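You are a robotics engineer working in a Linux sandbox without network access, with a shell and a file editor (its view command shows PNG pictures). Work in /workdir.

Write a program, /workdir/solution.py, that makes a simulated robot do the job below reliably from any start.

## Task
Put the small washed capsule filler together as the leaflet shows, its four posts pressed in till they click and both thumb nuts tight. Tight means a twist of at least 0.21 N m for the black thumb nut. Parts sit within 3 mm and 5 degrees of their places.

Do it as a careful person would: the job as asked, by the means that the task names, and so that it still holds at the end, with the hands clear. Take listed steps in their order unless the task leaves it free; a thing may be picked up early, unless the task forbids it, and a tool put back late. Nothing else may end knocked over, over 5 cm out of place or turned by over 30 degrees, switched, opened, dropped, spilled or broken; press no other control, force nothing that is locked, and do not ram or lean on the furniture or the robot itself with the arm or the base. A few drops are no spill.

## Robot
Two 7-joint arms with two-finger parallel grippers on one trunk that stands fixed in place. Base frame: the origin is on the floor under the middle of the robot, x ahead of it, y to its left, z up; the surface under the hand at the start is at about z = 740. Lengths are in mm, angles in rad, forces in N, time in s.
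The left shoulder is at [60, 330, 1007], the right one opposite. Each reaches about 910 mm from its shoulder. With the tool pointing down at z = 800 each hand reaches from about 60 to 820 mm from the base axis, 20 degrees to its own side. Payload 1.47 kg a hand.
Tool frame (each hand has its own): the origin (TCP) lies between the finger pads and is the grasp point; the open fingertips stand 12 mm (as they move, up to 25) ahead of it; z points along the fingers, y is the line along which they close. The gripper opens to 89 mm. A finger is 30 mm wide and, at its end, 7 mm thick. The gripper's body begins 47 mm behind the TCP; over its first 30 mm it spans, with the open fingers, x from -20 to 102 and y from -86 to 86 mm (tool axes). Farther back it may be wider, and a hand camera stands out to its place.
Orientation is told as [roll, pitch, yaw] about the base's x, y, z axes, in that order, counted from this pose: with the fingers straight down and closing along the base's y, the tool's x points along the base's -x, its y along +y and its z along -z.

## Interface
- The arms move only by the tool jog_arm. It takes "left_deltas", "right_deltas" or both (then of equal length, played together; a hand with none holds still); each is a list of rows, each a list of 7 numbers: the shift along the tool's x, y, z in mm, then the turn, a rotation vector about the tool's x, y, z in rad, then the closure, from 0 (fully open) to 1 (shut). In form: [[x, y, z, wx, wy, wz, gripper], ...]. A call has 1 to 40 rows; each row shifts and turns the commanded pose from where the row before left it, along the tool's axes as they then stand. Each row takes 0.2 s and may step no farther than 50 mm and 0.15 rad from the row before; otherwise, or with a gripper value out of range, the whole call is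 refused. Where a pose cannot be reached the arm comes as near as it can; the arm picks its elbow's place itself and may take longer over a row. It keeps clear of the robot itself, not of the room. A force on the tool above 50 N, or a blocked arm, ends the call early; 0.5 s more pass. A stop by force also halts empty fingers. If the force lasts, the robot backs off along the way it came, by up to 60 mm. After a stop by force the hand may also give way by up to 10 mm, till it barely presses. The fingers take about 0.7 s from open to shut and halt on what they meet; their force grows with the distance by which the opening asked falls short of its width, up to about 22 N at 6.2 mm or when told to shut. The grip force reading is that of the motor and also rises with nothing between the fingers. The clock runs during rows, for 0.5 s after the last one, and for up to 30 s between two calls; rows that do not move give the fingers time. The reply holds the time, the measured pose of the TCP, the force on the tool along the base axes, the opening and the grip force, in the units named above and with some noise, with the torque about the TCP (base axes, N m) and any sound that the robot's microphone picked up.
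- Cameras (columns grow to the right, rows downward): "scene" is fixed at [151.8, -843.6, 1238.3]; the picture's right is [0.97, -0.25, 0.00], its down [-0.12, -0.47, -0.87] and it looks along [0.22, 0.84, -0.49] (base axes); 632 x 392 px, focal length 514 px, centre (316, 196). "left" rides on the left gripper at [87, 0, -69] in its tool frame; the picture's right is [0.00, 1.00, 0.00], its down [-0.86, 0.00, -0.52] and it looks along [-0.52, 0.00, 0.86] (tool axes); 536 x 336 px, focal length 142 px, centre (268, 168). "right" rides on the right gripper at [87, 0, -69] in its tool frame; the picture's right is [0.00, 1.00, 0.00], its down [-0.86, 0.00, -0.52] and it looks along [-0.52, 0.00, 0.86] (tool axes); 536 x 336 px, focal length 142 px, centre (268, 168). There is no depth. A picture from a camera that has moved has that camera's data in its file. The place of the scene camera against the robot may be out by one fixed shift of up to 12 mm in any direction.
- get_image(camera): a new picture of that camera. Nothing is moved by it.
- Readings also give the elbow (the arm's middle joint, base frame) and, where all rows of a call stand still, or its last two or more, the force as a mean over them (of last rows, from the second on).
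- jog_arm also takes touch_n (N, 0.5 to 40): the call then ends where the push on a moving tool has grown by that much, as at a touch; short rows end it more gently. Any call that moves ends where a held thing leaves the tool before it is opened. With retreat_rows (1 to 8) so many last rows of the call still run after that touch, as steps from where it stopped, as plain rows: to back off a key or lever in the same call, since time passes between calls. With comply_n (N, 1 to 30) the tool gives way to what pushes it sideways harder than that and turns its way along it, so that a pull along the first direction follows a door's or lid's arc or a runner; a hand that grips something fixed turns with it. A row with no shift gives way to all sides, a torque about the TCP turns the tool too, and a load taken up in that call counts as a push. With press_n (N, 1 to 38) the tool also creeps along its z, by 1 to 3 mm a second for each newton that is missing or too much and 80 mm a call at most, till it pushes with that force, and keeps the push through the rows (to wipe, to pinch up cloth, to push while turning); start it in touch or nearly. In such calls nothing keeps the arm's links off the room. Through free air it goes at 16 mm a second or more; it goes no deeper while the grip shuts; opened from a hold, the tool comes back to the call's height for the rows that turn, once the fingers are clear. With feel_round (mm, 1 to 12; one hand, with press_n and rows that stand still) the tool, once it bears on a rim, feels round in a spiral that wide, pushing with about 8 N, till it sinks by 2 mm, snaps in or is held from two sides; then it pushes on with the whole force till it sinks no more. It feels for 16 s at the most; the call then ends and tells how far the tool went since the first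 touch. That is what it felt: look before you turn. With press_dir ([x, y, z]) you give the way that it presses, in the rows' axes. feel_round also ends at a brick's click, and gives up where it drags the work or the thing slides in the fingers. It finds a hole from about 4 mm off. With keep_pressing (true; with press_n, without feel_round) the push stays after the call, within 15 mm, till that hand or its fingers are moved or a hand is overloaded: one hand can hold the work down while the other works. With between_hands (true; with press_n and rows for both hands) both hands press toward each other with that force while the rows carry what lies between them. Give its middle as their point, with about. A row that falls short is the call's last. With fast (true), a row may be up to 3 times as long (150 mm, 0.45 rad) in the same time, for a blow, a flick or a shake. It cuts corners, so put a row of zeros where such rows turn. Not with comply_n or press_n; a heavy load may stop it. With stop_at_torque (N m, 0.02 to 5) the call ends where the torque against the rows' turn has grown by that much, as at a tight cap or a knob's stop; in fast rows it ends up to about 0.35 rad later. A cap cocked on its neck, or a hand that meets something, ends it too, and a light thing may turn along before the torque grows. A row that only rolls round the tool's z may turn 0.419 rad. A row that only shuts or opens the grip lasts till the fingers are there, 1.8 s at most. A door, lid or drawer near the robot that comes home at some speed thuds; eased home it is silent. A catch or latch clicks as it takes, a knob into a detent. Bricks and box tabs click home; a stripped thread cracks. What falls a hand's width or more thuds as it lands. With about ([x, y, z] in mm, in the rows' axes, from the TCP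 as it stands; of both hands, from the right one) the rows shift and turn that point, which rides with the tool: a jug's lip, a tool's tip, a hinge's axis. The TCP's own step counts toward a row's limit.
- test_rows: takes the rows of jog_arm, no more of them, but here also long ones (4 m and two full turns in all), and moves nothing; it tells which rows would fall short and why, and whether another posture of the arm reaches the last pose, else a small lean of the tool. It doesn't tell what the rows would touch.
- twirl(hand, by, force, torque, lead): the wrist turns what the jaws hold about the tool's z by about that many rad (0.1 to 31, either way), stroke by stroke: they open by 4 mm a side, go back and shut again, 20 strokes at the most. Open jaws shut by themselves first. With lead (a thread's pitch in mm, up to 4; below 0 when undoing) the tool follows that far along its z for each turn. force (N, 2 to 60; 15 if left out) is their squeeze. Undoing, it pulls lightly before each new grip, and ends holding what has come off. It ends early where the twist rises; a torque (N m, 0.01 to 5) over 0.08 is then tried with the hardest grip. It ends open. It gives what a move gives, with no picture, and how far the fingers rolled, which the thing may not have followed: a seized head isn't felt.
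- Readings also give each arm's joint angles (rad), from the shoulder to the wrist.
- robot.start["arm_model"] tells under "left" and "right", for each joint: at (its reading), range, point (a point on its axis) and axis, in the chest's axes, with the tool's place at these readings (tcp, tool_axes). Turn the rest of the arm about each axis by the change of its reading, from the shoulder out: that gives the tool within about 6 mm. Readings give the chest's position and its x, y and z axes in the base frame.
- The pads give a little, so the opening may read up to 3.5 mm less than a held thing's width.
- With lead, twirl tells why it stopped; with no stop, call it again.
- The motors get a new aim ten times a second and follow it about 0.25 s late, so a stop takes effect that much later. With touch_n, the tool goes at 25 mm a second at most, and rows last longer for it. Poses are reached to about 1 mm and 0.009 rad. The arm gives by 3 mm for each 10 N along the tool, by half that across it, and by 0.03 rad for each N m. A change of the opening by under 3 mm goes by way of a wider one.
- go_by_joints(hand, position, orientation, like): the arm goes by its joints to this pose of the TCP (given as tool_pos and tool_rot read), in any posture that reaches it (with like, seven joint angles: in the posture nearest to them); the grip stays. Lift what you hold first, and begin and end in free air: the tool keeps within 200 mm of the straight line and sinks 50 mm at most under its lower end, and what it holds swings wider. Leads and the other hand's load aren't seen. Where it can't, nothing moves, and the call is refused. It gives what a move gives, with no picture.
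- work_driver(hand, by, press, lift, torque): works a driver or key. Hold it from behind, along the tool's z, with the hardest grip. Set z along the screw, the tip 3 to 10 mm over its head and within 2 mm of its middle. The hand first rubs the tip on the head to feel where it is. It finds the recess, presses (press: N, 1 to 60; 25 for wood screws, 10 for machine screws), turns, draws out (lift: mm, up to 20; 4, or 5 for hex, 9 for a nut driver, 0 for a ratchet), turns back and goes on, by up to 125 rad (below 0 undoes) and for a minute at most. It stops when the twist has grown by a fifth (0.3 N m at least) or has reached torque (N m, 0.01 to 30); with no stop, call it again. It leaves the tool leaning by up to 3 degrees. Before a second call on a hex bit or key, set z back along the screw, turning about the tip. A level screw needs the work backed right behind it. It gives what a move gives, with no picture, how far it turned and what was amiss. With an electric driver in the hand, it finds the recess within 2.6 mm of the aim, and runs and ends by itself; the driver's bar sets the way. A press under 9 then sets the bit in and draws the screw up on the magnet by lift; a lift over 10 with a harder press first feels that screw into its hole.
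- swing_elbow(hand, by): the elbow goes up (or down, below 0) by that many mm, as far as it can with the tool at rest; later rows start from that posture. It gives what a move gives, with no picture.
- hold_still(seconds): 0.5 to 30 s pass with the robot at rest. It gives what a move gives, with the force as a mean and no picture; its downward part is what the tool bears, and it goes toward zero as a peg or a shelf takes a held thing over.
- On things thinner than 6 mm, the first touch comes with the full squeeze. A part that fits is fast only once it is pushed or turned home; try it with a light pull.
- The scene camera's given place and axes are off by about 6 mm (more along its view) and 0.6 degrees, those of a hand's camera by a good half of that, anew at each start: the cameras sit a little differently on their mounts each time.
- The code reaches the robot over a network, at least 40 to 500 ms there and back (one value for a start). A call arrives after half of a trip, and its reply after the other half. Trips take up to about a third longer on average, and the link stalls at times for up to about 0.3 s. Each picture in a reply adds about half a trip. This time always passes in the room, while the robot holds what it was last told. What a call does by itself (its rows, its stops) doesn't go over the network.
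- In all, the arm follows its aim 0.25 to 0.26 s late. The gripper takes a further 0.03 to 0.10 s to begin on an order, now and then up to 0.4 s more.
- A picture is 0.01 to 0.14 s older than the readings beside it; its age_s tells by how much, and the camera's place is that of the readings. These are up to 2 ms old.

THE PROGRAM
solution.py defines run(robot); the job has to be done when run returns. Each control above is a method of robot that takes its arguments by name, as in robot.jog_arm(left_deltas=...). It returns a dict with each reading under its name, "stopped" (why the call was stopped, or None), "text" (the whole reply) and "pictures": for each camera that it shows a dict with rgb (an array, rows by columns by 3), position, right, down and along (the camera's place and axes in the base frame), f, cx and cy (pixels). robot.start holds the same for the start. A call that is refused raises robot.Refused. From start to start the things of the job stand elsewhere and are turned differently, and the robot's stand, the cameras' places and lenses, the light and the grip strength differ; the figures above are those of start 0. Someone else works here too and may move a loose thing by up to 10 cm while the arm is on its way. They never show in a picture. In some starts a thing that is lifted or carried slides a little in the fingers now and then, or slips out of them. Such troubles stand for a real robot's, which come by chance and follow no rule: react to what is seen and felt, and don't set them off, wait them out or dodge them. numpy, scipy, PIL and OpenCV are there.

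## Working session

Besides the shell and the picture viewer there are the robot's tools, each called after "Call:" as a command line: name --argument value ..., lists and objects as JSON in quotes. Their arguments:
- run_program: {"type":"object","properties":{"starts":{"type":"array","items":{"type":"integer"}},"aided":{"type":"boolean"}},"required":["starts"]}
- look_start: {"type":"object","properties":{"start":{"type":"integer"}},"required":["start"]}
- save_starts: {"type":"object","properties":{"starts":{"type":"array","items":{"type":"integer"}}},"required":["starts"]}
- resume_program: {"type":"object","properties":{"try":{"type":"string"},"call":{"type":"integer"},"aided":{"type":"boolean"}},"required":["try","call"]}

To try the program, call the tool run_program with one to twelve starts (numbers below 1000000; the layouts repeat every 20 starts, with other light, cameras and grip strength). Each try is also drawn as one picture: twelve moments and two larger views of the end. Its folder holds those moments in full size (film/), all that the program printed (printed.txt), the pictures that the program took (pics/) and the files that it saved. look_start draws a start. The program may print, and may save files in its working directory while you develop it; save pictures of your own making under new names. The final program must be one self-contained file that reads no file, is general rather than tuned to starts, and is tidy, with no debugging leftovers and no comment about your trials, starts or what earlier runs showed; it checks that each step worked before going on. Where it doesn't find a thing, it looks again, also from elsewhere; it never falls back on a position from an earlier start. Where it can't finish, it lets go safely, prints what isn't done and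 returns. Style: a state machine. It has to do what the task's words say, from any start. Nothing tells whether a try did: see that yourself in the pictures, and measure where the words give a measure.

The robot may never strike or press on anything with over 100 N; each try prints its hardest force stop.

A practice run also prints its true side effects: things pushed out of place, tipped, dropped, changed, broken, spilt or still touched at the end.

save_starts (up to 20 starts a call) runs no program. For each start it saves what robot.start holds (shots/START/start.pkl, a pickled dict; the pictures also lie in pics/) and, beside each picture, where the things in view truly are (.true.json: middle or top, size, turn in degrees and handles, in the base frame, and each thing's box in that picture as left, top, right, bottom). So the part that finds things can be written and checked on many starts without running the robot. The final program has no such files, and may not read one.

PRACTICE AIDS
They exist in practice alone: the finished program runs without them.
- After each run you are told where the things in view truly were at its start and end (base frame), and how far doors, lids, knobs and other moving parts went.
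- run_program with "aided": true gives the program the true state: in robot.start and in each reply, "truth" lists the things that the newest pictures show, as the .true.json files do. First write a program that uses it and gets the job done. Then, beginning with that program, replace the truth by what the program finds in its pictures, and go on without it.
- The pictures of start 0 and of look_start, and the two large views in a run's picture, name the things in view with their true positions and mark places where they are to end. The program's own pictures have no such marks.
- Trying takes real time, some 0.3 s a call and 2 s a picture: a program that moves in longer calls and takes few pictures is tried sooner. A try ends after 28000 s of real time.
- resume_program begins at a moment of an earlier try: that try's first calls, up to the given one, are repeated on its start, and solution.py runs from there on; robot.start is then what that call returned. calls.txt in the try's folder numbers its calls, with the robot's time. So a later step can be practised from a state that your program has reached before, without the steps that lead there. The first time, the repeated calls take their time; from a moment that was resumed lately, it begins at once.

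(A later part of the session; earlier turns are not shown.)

```bash
cd /workdir; wc -l src/*.py; ls runs | tail -15
```

```text
   123 src/a_head.py
   152 src/b_solids.py
   164 src/c_parts.py
   304 src/d_vision.py
    69 src/e_search.py
   273 src/f_bench.py
   236 src/g_arm.py
   292 src/h_plan.py
   692 src/i_job.py
  2305 total
030_start2016
030_start2017
030_start2019
031_start0
032_start0
033_start121
033_start125
033_start128
033_start129
033_start130
033_start133
033_start134
033_start135
033_start136
033_start138
```

```bash
cd /workdir; cat src/i_job.py
```

```text
# ---------------------------------------------------------------- the job

class State(enum.Enum):
    FIND_BOARD = enum.auto()
    CALIBRATE = enum.auto()
    SURVEY = enum.auto()
    CHOOSE = enum.auto()
    SEARCH = enum.auto()
    APPROACH = enum.auto()
    SHOVE = enum.auto()
    PICK = enum.auto()
    CARRY = enum.auto()
    SEAT = enum.auto()
    PUSH_HOME = enum.auto()
    CHECK = enum.auto()
    SET_DOWN = enum.auto()
    RUN_NUTS_DOWN = enum.auto()
    TIGHTEN = enum.auto()
    RECOVER = enum.auto()
    GIVE_UP = enum.auto()
    WITHDRAW = enum.auto()
    END = enum.auto()


TABLE_HEIGHT = 740.0
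MOST_SETBACKS = 12
SURVEY_SPOTS = [(x * (-1) ** row - 30, y) for row, y in enumerate(range(-390, 251, 160)) for x in (-140, 0, 140)]
SEARCH_AREA = ((20, -20, 0), (235, 470))
# Along the plate that is looked at: the spot aimed at, and the wrist's winding and leans.
CALIBRATION_VIEWS = [(50, 0.3, 0.0, 0.3), (-50, 0.5, -0.25, 0.0), (0, 1.3, 0.35, -0.1), (45, 2.2, -0.35, 0.2),
                     (-30, 3.0, 0.0, 0.0)]
SURE = 0.9
BASE_PLAY = np.array([2.5, 2.5, 0.3, 0.002, 0.002, 0.025])
IN_PLACE = np.array([0.8, 0.8, 3, 0.01, 0.01, 0.01])
IN_HAND = np.array([0.7, 0.4, 4, 0.01, 0.03, 0.01])
IN_HAND_BROAD = np.array([3, 0.5, 4, 0.01, 0.06, 0.01])


class Job:
    """The state machine.  Each state is the method of its name, and returns the next state."""

    def __init__(self, robot):
        self.robot = robot
        self.arms = [Arm(robot, name) for name in HANDS]
        self.steps = leaflet_steps()
        self.bench = self.base = self.place = self.part = self.plan = self.aim = None
        self.lost_at = self.found = self.doubted = None
        self.direct = self.nuts_tight = False
        self.setbacks = self.misses = self.searches = 0
        self.shunned, self.stations, self.as_surveyed, self.retaken, self.dismissed = [], [], [], [], []

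    def run(self, state=State.FIND_BOARD):
        while state is not State.END:
            try:
                state = getattr(self, state.name.lower())()
            except (Mishap, self.robot.Refused) as mishap:
                print(f"{state.name.lower()}: {mishap}")
                self.setbacks += 1
                if self.setbacks > MOST_SETBACKS + 2:
                    self.report()
                    return
                state = State.RECOVER

    @property
    def places(self):
        return [place for step in self.steps for place in step]

    def loose(self, shape):
        seated = [place.part for place in self.places]
        return [part for part in self.bench.of_shape(shape) if part not in seated]

    def use(self, arm):
        """Gives the work to this arm, once the other is out of its way and it is itself in a good posture."""
        if arm is not self.arm:
            self.arm.travel(self.arm.home, self.bench.room())
            self.arm = arm
        if (arm.tangled or arm.twisted) and not arm.load:
            arm.travel(arm.home, self.bench.room())
            arm.unwind()
        return arm

    def lose(self, at):
        """Begins the search for a part that was last at this point."""
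        self.lost_at, self.found, self.searches = at, None, 0

    def dismiss(self, part):
        """Strikes off a part that is not where it was taken to be; a search that is under way goes on."""
        self.bench.parts = [other for other in self.bench.parts if other is not part]
        self.dismissed.append(part.middle)
        if self.lost_at is None:
            self.lose(part.middle)

    # -- looking

    def look_from(self, eye, at=None, arms=None, like=None):
        """A view from about this place, with whichever arm and turn of the wrist gets there most easily.

        If it can be, the point to look at is in the picture, and the wrist is turned as for the pose it is like."""
        def cost(arm, pose):
            camera = pose @ arm.mount
            _, down, along = placed(inv(camera), eye - UP if at is None else at)
            return arm.strain(pose) + 0.4 * abs(arm.winding(pose) - arm.winding(arm.pose if like is None else like)) \
                + 0.02 * (camera[2, 3] - eye[2]) + 2 * (arm is not self.arm) + 2 * (down < -0.95 * along)

        room, options = self.bench.room(), []
        for arm in arms or ([self.arm] if self.arm.load else self.arms):
            poses = [arm.viewpoint(eye, pointing_down((0, 0, 0), yaw), room) for yaw in np.arange(24) * PI / 12]
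            costs = [cost(arm, pose) for pose in poses]
            options += [(costs[k], arm, poses[k]) for k in np.argsort(costs)[:9:3] if np.isfinite(costs[k])]
        for _, arm, pose in sorted(options, key=lambda option: option[0]):
            if self.use(arm).reaches(raised(pose, 30), pose):
                arm.travel(pose, room)
                return [arm.look()]
        return []

    def scout(self, spots, height, at=None):
        """Views from this high above the board over each of these spots."""
        z = self.bench.board_top + height
        return [view for spot in spots for view in self.look_from(np.array([spot[0], spot[1], z]), at)]

    def elsewhere(self):
        """A level direction that is another one after each setback."""
        return about_z(2.4 * self.setbacks)[:3, 0]

    def tour(self):
        """Views of the whole bench, each with the arm that took it; after a setback from somewhat other places."""
        aside = 70 * min(self.setbacks, 1) * self.elsewhere()
        spots = placed(self.bench.board.pose, [(x, y, 0) for x, y in SURVEY_SPOTS]) + aside
        return [(self.arm, view) for spot in spots[::-self.arm.side] for view in self.scout([spot], 195)]

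    def look_again(self, stations):
        """New views from places of the first tour, which know what has changed there besides the parts moved since."""
        room, views = self.bench.room(), []
        then, now = self.as_surveyed, self.bench.parts
        moved = [item for some, others in ((then, now), (now, then)) for thing in some
                 if not any(thing.is_about_at(other) for other in others) for item in thing.prisms]
        small = [item for thing in now if thing.shape.turns > 2 for item in thing.prisms]
        for arm, earlier in sorted(stations, key=lambda station: station[0] is not self.arm):
            tool = earlier.pose @ inv(arm.mount)
            if room.overlap(placed(tool, gripper_skin(OPEN))).max() < -4:
                self.use(arm).travel(tool, room, OPEN)
                arm.settle(tool, within=1.0)
                views.append(arm.look())
                views[-1].compare(earlier, self.bench.board_top, moved, small)
        return views

    def identify(self, shape, views, centre, half, floors, count):
        """Adds to the bench up to so many things of this shape; a doubtful one is first looked at from close by."""
        for thing in self.bench.search(shape, views, centre, half, floors, count + 3, self.dismissed, count):
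            if count > 0 and thing.merit > 0.6 * shape.faint and self.bench.could_lie(thing):
                self.bench.parts.append(thing)
                eye = thing.middle + (shape.size + 100) * UP
                count -= thing.is_clear or self.bench.confirm(
                    thing, self.look_from(eye) + self.look_from(eye + (-50, 40, 0), thing.middle) + self.retaken)

    def refit_base(self, views):
        """Follows the base, which stands loose and may have shifted, and with it all that is seated on it."""
        seated = [self.base] + [place.part for place in self.places if place.part]
        plates = [place for place in self.places if place.part and place.shape in PLATES]
        filler = stacked(tuple((place.shape, place.pose[2, 3]) for place in plates))
        others = self.bench.prisms(self.base, *(place.part for place in plates))

        def drift(fit):
            ends = [(x, y, 0) for x, y in STUD_SPOTS]
            return norm((placed(fit.pose, ends) - placed(self.base.pose, ends))[:, :2]).max()

        seen = examine(filler, self.base.pose, views, others, BASE_PLAY)
        if seen.merit < filler.faint or drift(seen) > 1.7:
            views = views + self.scout(placed(self.base.pose, [(0, -60, 0), (0, 60, 0)]), 215)
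            seen = examine(filler, self.base.pose, views, others, 2 * BASE_PLAY)
        if seen.merit < (filler.faint if drift(seen) < 3 else SURE):
            poses = likely_poses(filler, np.eye(4), views, self.base.middle, (150, 150), [self.base.pose[2, 3]], 3)
            poses = (pose for pose in poses if abs(heading(inv(self.base.pose) @ pose)) < PI / 2)
            seen = max([seen] + [examine(filler, pose, views, self.bench.prisms(*seated), BASE_PLAY)
                                 for pose in itertools.islice(poses, 6)], key=merit_of)
        if seen.merit < (0.7 if drift(seen) < 3 else 1) * filler.faint:
            raise Mishap("the base is not to be seen")
        change = level_at(seen.pose, self.base.pose[2, 3]) @ inv(self.base.pose)
        for thing in seated:
            thing.pose = change @ thing.pose

    def look_at_place(self, place):
        """The part in a place as it shows from the hand and from above, and if it does not, from aside as well."""
        views = [self.arm.look()] + self.look_from(place.part.middle + 135 * UP)
        self.refit_base(views)
        for aside in (None, (-70, 50, 140), (-70, -50, 140)):
            views += self.look_from(place.part.middle + aside, place.part.middle) if aside else []
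            seen = examine(place.shape, place.part.pose, views, self.bench.prisms(place.part), IN_PLACE)
            if seen.merit > 0.7 * place.shape.faint:
                return seen
        return None

    def lies_in(self, place, part):
        off = placed(inv(self.base.pose @ place.pose), part.middle) - place.shape.middle
        return norm(off[:2]) < 3 and off[2] < place.slack and abs(part.pose[2, 2]) > np.cos(15 / (place.shape.size + 100))

    def settle_in(self, place, part):
        """Notes that a part is in its place."""
        part.pose, part.racked, place.part = self.base.pose @ place.pose, False, part
        self.lost_at = self.found = self.doubted = None
        self.setbacks, self.misses, self.shunned, self.dismissed = 0, 0, [], []
        print(f"{place.shape.name} in place")
        return State.CHOOSE

    # -- states: getting to know the bench

    def find_board(self):
        pictures = self.robot.start["pictures"]
        if self.setbacks:
            for arm in self.arms:
                arm.move(pointing_down((380 + 20 * self.setbacks, 190 * arm.side, 1080), 0.4 * arm.side))
            pictures = {name: self.robot.get_image(camera=name)["pictures"][name] for name in pictures}
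        views = [View(pictures["scene"], camera_pose(pictures["scene"]))]
        views += [arm.view(pictures[arm.name]) for arm in self.arms]
        poses = likely_poses(KIT, np.eye(4), views, (450, 0), (400, 600), [TABLE_HEIGHT], cell=5)
        kits = [examine(KIT, pose, views, [], np.array((8, 8, 5, 0.003, 0.003, 0.04)))
                for pose in itertools.islice(poses, 1)]
        if not kits or kits[0].merit < KIT.faint:
            raise Mishap("the board with the parts is not to be seen")
        self.bench = Bench(level_at(kits[0].pose, TABLE_HEIGHT))
        return State.CALIBRATE

    def calibrate(self):
        """Finds each camera's true pose on its hand, from views of a plate."""
        shape, racked = RACKED[(1, 0, 2)[self.setbacks % 3]]
        pose = self.bench.board.pose @ racked
        for arm in self.arms:
            arm.unwind()
        for arm in self.arms:
            room, views, tools = self.bench.room(), [], []
            for along, winding, roll, pitch in CALIBRATION_VIEWS:
                aim = placed(pose, (0, along, shape.prisms[0].high))
                yaw = arm.bearing(pointing_down(aim, 0)) + arm.side * winding
                attitude = about_z(yaw) @ about_y(pitch) @ about_x(arm.side * roll) @ DOWN
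                target = arm.viewpoint(aim - 155 * turned(attitude, (-0.25, 0, 0.97)), attitude, room)
                target = room.over(target, arm.cloud(), 25)
                if self.use(arm).reaches(raised(target, 30), target):
                    arm.travel(target, room)
                    views.append(arm.look())
                    tools.append(arm.pose)
            if len(views) < 3:
                raise Mishap(f"the {arm.name} camera does not get over the {shape.name}")
            mount, fitted = fit_mount(shape, pose, views, tools, arm.mount)
            for view, tool in zip(views, tools):
                view.pose = tool @ mount
            if evidence(shape, fitted, views, [])[0] < 0.4:
                raise Mishap(f"the {arm.name} camera's views of the {shape.name} do not agree")
            arm.mount, pose = mount, level_at(fitted, pose[2, 3])
        return State.SURVEY

    def survey(self):
        self.stations = self.tour()
        views = [view for _, view in self.stations]
        self.bench.take_stock(views)
        centre, half = placed(self.bench.board.pose, SEARCH_AREA[0]), SEARCH_AREA[1]
        wanted = [BASE] + [place.shape for place in self.places]
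        for shape in sorted(dict.fromkeys(wanted), key=lambda shape: -shape.size):
            missing = wanted.count(shape) - len(self.bench.of_shape(shape))
            if missing:
                self.identify(shape, views, centre, half, self.bench.ground, missing)
        if not self.bench.of_shape(BASE):
            raise Mishap("the base is not to be seen")
        self.base = self.bench.of_shape(BASE)[0]
        self.base.pose = level_at(self.base.pose, self.bench.board_top)
        self.as_surveyed, self.setbacks = [replace(part) for part in self.bench.parts], 0
        for view in views:
            view.cache.clear()
        return State.CHOOSE

    def search_views(self):
        """The views for one more search, and its area.

        First what has changed around where the part was last, then that spot from close by, then what has changed
        elsewhere; after that by turns the whole bench and that spot, each time from other places."""
        stage = 3 if self.lost_at is None else self.searches
        everywhere = placed(self.bench.board.pose, SEARCH_AREA[0]), SEARCH_AREA[1]
        nearby = self.lost_at, (150, 150)
        if stage in (0, 2):
            self.retaken = self.look_again([(arm, view) for arm, view in self.stations
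                                            if (norm((view.eye - self.lost_at)[:2]) < 215) == (stage == 0)])
            return self.retaken, everywhere if stage else nearby
        if stage == 1 or stage % 2 == 0:
            ring = turned(about_z(PI / 3 * np.arange(6) + stage), (65 + 10 * stage, 0, 0))
            return self.scout(self.lost_at + ring, 150, (*self.lost_at[:2], self.bench.board_top)) + self.retaken, nearby
        self.setbacks, self.retaken = self.setbacks + 1, []
        return [view for _, view in self.tour()], everywhere

    def search(self):
< truncated lines 290-371 >
...     self.plan = part.fumbles > 1 and self.first_in_reach(self.planner().shoves()[:6])
        if not self.plan:
            raise Mishap(f"the {part.shape.name} cannot be taken as it lies")
        return State.SHOVE

    def shove(self):
        """Pushes a part that cannot be taken to where it has more room.  A large one may turn, and is sought anew."""
        arm, part, (start, end) = self.arm, self.part, self.plan.ends
        arm.travel(raised(start, 30), self.bench.room(), 0)
        arm.settle(raised(start, 30), (0, 0, 20), within=0.7)
        if arm.probe(start, touch=4, step=3) and distance(arm.pose, start) > 3:
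            raise Mishap(f"the fingers met something beside the {part.shape.name}")
        arm.settle(start, (0, 0, 20), within=0.7)
        arm.probe(end, touch=8, step=4)
        way = unit(end[:3, 3] - start[:3, 3])
        pushed = max(dot(arm.pose[:3, 3] - start[:3, 3], way) - SHOVE_RUN_UP, 0)
        arm.move(shift(*-4 * way) @ arm.pose)
        self.dismissed += [part.middle] * (pushed > 15 and part.shape not in PLATES)
        part.pose, part.racked, part.fumbles = shift(*pushed * way) @ part.pose, False, 0
        self.rise()
        if part.shape in PLATES:
            self.bench.parts.remove(part)
            self.lose(part.middle)
        self.setbacks += 1
        return State.CHOOSE

    def pick(self):
        arm, part, plan = self.arm, self.part, self.plan
        held = inv(plan.hold.grip)
        depth = tip_depth(plan.hold.width) - placed(held, part.shape.skin)[:, 2].min()
        before = plan.grasp @ shift(0, 0, -depth - 8)
        self.shunned.append(plan.grasp)
        self.retaken = []
        arm.travel(before, self.bench.room(), plan.opening)
        arm.settle(before, (0, 0, 20), within=0.7)
        if plan.hold in PINCHES:
            arm.probe(raised(plan.grasp, -5), touch=3)
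            arm.jog(arm.rows(arm.route([raised(arm.pose, -2)], 2)))
        elif not arm.probe(plan.grasp, touch=4, step=3):
            arm.settle(plan.grasp, (0, 0, 20), within=1.0)
        elif distance(arm.pose, plan.grasp) > 3:
            raise Mishap(f"the fingers met something above the {part.shape.name}")
        else:
            arm.move(raised(arm.pose, 0.7))
        if part.shape is WASHER:
            arm.ease_onto(plan.hold.width)
            gripped = arm.pose
            arm.move(raised(gripped, 12), step=4)
            arm.shut()
        else:
            arm.shut()
            gripped = arm.pose
        if not -4.5 < arm.width - plan.hold.width < 3:
            arm.open_to(plan.opening)
            part.racked, part.fumbles = False, part.fumbles + 1
            if part.fumbles > 2 and not part.is_clear:
                self.dismiss(part)
            raise Mishap(f"the fingers did not get hold of the {part.shape.name}")
        x, _, z = (inv(gripped) @ plan.grasp)[:3, 3]
        arm.load = Thing(part.shape, shift(x, 0, z * (plan.hold not in PINCHES)) @ held)
        self.bench.parts.remove(part)
        self.lost_at = self.found = None
        self.aim = inv(self.base.pose) @ plan.goal
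        arm.move(raised(gripped, 27), step=7)
        return State.CARRY if self.direct else State.SET_DOWN

    def tool_for(self, z):
        """The tool's pose that has the load over its place, with the load's underside at this height in the base."""
        return self.base.pose @ moved_to(self.aim, (*self.aim[:2, 3], z)) @ inv(self.arm.load.pose)

    def load_height(self):
        return (inv(self.base.pose) @ self.arm.load_pose)[2, 3]

    def refit_load(self, view):
        """Finds how a plate lies in the fingers by now."""
        arm, shape = self.arm, self.arm.load.shape
        spread = IN_HAND_BROAD if shape.turns == 2 else IN_HAND
        seen = examine(shape, arm.load_pose, [view.without(shape)], [], spread, arm.pose)
        if shape.turns == 2 and seen.merit > max(shape.faint, 0.7):
            arm.load.pose = inv(arm.pose) @ seen.pose

    def carry(self):
        """Brings the part near its place, and there sees afresh how it is held and where the base stands."""
        arm, room = self.arm, self.bench.room()
        aside = turned(self.base.pose, (-106 if arm.load.shape in PLATES else 0, 0, 0))
        hover = shift(*aside) @ self.tool_for(self.place.entry + 28)
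        if (hover @ arm.mount)[2, 2] > -0.6:
            self.refit_base(self.look_from(self.base.middle + 170 * UP))
            return State.SEAT
        arm.travel(room.over(hover, arm.cloud(), 14), room)
        view = arm.look()
        self.refit_load(view)
        self.refit_base([view])
        return State.SEAT

    def seat(self):
        """Lowers the part onto what guides it and lets it go.  Where it sticks it is pushed, then felt into its way."""
        arm, place = self.arm, self.place
        self.line_up()
        arm.clicked = False
        for _ in range(4):
            way = self.load_height() - self.aim[2, 3] + (1 if place.drop < 8 else 0)
            if way <= 0 or not arm.probe(raised(arm.pose, -way), place.touch) or arm.clicked:
                break
            if not (self.gives_way() or self.feels_its_way()):
                raise Mishap(f"the {place.shape.name} does not find its way")
            if self.is_down():
                break
        else:
            raise Mishap(f"the {place.shape.name} does not go in")
        return State.PUSH_HOME if place.shape is POST else self.let_go()

    def line_up(self):
        """Brings the load right over what guides it.  If it touches early, it has slid down in the fingers."""
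        arm, entry = self.arm, self.place.entry
        arm.travel(self.tool_for(entry + 28), self.bench.room())
        if arm.probe(self.tool_for(entry + 4), self.place.touch, step=4):
            self.bears_at(entry)
            arm.move(self.tool_for(entry + 4), step=5)
        arm.settle(self.tool_for(entry + 4), arm.load.pose[:3, 3])

    def bears_at(self, height):
        """Notes that the load, however it has slid in the fingers, is now at this height."""
        self.arm.load.pose = inv(self.arm.pose) @ raised(self.arm.load_pose, height - self.load_height())

    def is_down(self):
        return self.arm.clicked or self.load_height() - self.place.pose[2, 3] < self.place.drop

    def gives_way(self):
        """Presses the load down, and tells whether that got it any further."""
        before = self.load_height()
        self.arm.press_down(self.place.touch + 2)
        return self.is_down() or before - self.load_height() > 2

    def feels_its_way(self):
        """Feels round with the load, and tells whether it sank in."""
        arm, before = self.arm, self.load_height()
        if before > self.place.entry - 2:
            arm.move(raised(arm.pose, 2))
            arm.settle(self.tool_for(before + 2), arm.load.pose[:3, 3], within=0.8)
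        arm.press_down(self.place.touch + 2, rows=3, feel_round=4)
        sunk = before - self.load_height()
        if arm.clicked or sunk > (2 if "it sank" in arm.stopped else 4.5):
            return True
        self.bears_at(before)
        return False

    def let_go(self):
        """Leaves the load in the place."""
        self.arm.open_to(self.plan.release)
        self.doubted = self.place.part = Thing(self.place.shape, self.base.pose @ self.place.pose)
        self.bench.parts.append(self.doubted)
        self.rise(35)
        return State.CHECK

    def push_home(self):
        """Presses a post until it clicks.  Should it slide up between the fingers instead, the palm takes over.

        One that is held aslant and does not click is left standing, to be taken again from above."""
        arm = self.arm
        from_above = tilt(arm.pose @ DOWN) < 0.3
        for force in (13, 25 if from_above else 16):
            if not arm.clicked:
                arm.press_down(force)
        if arm.clicked:
            return self.let_go()
        if from_above:
            self.bears_at(self.place.entry)
        else:
            self.let_go()
            self.doubted.racked = True
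            self.doubted = self.place.part = None
        raise Mishap("the post does not click in")

    def rise(self, margin=15):
        """Goes straight up until all of the hand is over the skyline, slowly at first."""
        arm = self.arm
        clear = self.bench.room().over(arm.pose, arm.cloud(), margin)
        slow = raised(arm.pose, min(distance(arm.pose, clear), 40))
        if not arm.jog(arm.rows(arm.route([slow], 8))):
            arm.wait()
        arm.move(clear, step=25)

    def check(self):
        """Looks whether the part is in its place.  For a post, the click has told."""
        place, part = self.place, self.place.part
        seen = part if place.shape is POST else self.look_at_place(place)
        if seen and self.lies_in(place, seen):
            return self.settle_in(place, part)
        place.part = None
        raise Mishap(f"the {place.shape.name} does not show in its place")

    def set_down(self):
        """Puts the load on the free spot planned for it, or else back where it was taken, to take it afresh."""
        arm = self.arm
        goal = self.part.pose if self.direct or self.misses else self.plan.goal
        arm.travel(raised(goal, 30) @ inv(arm.load.pose), self.bench.room())
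        arm.probe(raised(goal, 15) @ inv(arm.load.pose), touch=3, step=4)
        arm.settle(raised(goal, 15) @ inv(arm.load.pose), arm.load.pose[:3, 3])
        arm.probe(raised(arm.pose, -25), touch=3)
        self.part.pose, self.part.racked = goal, self.part.racked and goal is self.part.pose
        arm.open_to(self.plan.release)
        self.bench.parts.append(self.part)
        self.rise()
        self.setbacks, self.misses = self.setbacks + 1, 0
        return State.CHOOSE

    # -- states: the thumb nuts

    def over_nut(self, place):
        """Goes over a nut on its stud, sees how high it sits, and returns the tool's pose for turning it."""
        nut, room = place.part, self.bench.room()
        grips = [(arm, nut.pose @ about_z(yaw) @ SCREWING.grip) for arm in self.arms for yaw in np.arange(24) * PI / 12]
        grips.sort(key=lambda entry: entry[0].strain(entry[1]) + 0.2 * (entry[0] is not self.arm)
                   + 0.1 * abs(entry[0].winding(entry[1]) - PI))
        grip = next((grip for arm, grip in grips[::6] if self.use(arm).reaches(raised(grip, 80), grip)), None)
        if grip is None:
            raise Mishap("a thumb nut is out of reach")
        turn = inv(nut.pose) @ grip
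        self.arm.travel(raised(grip, 60), room, SCREWING.width + 12)
        seen = self.look_at_place(place)
        if seen is None:
            place.part = None
            raise Mishap("a thumb nut is not on its stud")
        nut.pose = raised(nut.pose, seen.middle[2] - nut.middle[2])
        return nut.pose @ turn

    def take_nut(self, grip):
        self.arm.travel(raised(grip, 22), self.bench.room(), SCREWING.width + 10)
        self.arm.settle(raised(grip, 22), within=1.0)
        if self.arm.probe(grip, touch=4, step=3):
            raise Mishap("the fingers met something above a thumb nut")
        self.arm.settle(grip)

    def nut_gap(self, place):
        return (inv(self.base.pose) @ place.part.pose)[2, 3] - NUT_SEAT

    def run_nuts_down(self):
        """Both nuts go nearly down first: one alone would lever the long plate up at its other end."""
        for place in (place for place in self.places if place.shape is NUT):
            for _ in range(3):
                grip = self.over_nut(place)
                if self.nut_gap(place) < 2.2:
                    break
                self.take_nut(grip)
                sunk = self.arm.spin(2 * PI * (self.nut_gap(place) - 1) / THREAD_PITCH, SCREWING.width + 10)
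                place.part.pose = raised(place.part.pose, -sunk)
                self.rise()
            else:
                raise Mishap("a thumb nut does not run down")
        return State.TIGHTEN

    def tighten(self):
        """Tightens the nuts by turns, until one of them is found still tight after the other."""
        nuts = [place for place in self.places if place.shape is NUT][::-1]
        for count, place in enumerate(nuts * 3):
            self.take_nut(self.over_nut(place))
            turned_by = self.arm.tighten(TIGHT)
            place.part.pose = self.base.pose @ moved_to(place.pose, (*place.pose[:2, 3], NUT_SEAT))
            self.rise()
            if count >= 2 and turned_by < 0.8:
                print("thumb nuts tight")
                self.nuts_tight, self.setbacks = True, 0
                return State.CHOOSE
        raise Mishap("the thumb nuts do not stay tight")

    # -- states: mishaps and the end

    def recover(self):
        arm = self.arm
        if not self.as_surveyed:
            return State.FIND_BOARD if self.setbacks <= MOST_SETBACKS else State.WITHDRAW
        if arm.load and arm.width < 3:
            self.note_drop(Thing(arm.load.shape, arm.load_pose).middle)
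            arm.open_to(40)
        if arm.load and arm.probe(raised(arm.pose, 12), touch=3) and self.load_height() < self.place.entry + 2:
            print(f"the {self.place.shape.name} is caught on what guides it")
            return self.let_go()
        self.rise()
        if self.setbacks > MOST_SETBACKS:
            return State.GIVE_UP
        if arm.load:
            return self.try_again()
        return State.CHECK if self.doubted and self.doubted is self.place.part else State.CHOOSE

    def note_drop(self, at):
        """A part that was lost right over where it came from or where it belongs is first looked for there."""
        self.lose(at)
        self.misses = 0
        in_place = Thing(self.part.shape, self.base.pose @ self.place.pose, racked=self.part.shape is POST)
        for guess, reach in ((in_place, 5), (self.part, 10)):
            if not self.found and norm((guess.middle - at)[:2]) < reach:
                self.found = guess
                self.bench.parts.append(guess)

    def try_again(self):
        """After a miss, a round part is taken to have swung in the fingers: first one way, then the other."""
        arm = self.arm
        self.misses += 1
        if not self.direct or self.misses > 3:
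            return State.SET_DOWN
        if arm.load.shape not in PLATES:
            swing = (0, 4.5, -9)[self.misses - 1] * unit(np.cross(arm.pose[:3, 1], UP))
            arm.load.pose = inv(arm.pose) @ shift(*swing) @ arm.load_pose
        return State.CARRY

    def give_up(self):
        return State.SET_DOWN if self.arm.load else State.WITHDRAW

    def withdraw(self):
        if self.bench:
            self.arm.travel(self.arm.home, self.bench.room(), OPEN)
        self.report()
        return State.END

    def report(self):
        left = [place.shape.name for place in self.places if not place.part] + ["tightening"] * (not self.nuts_tight)
        print("not done: " + ", ".join(left) if left else "the filler is together")


def run(robot):
    Job(robot).run()
```

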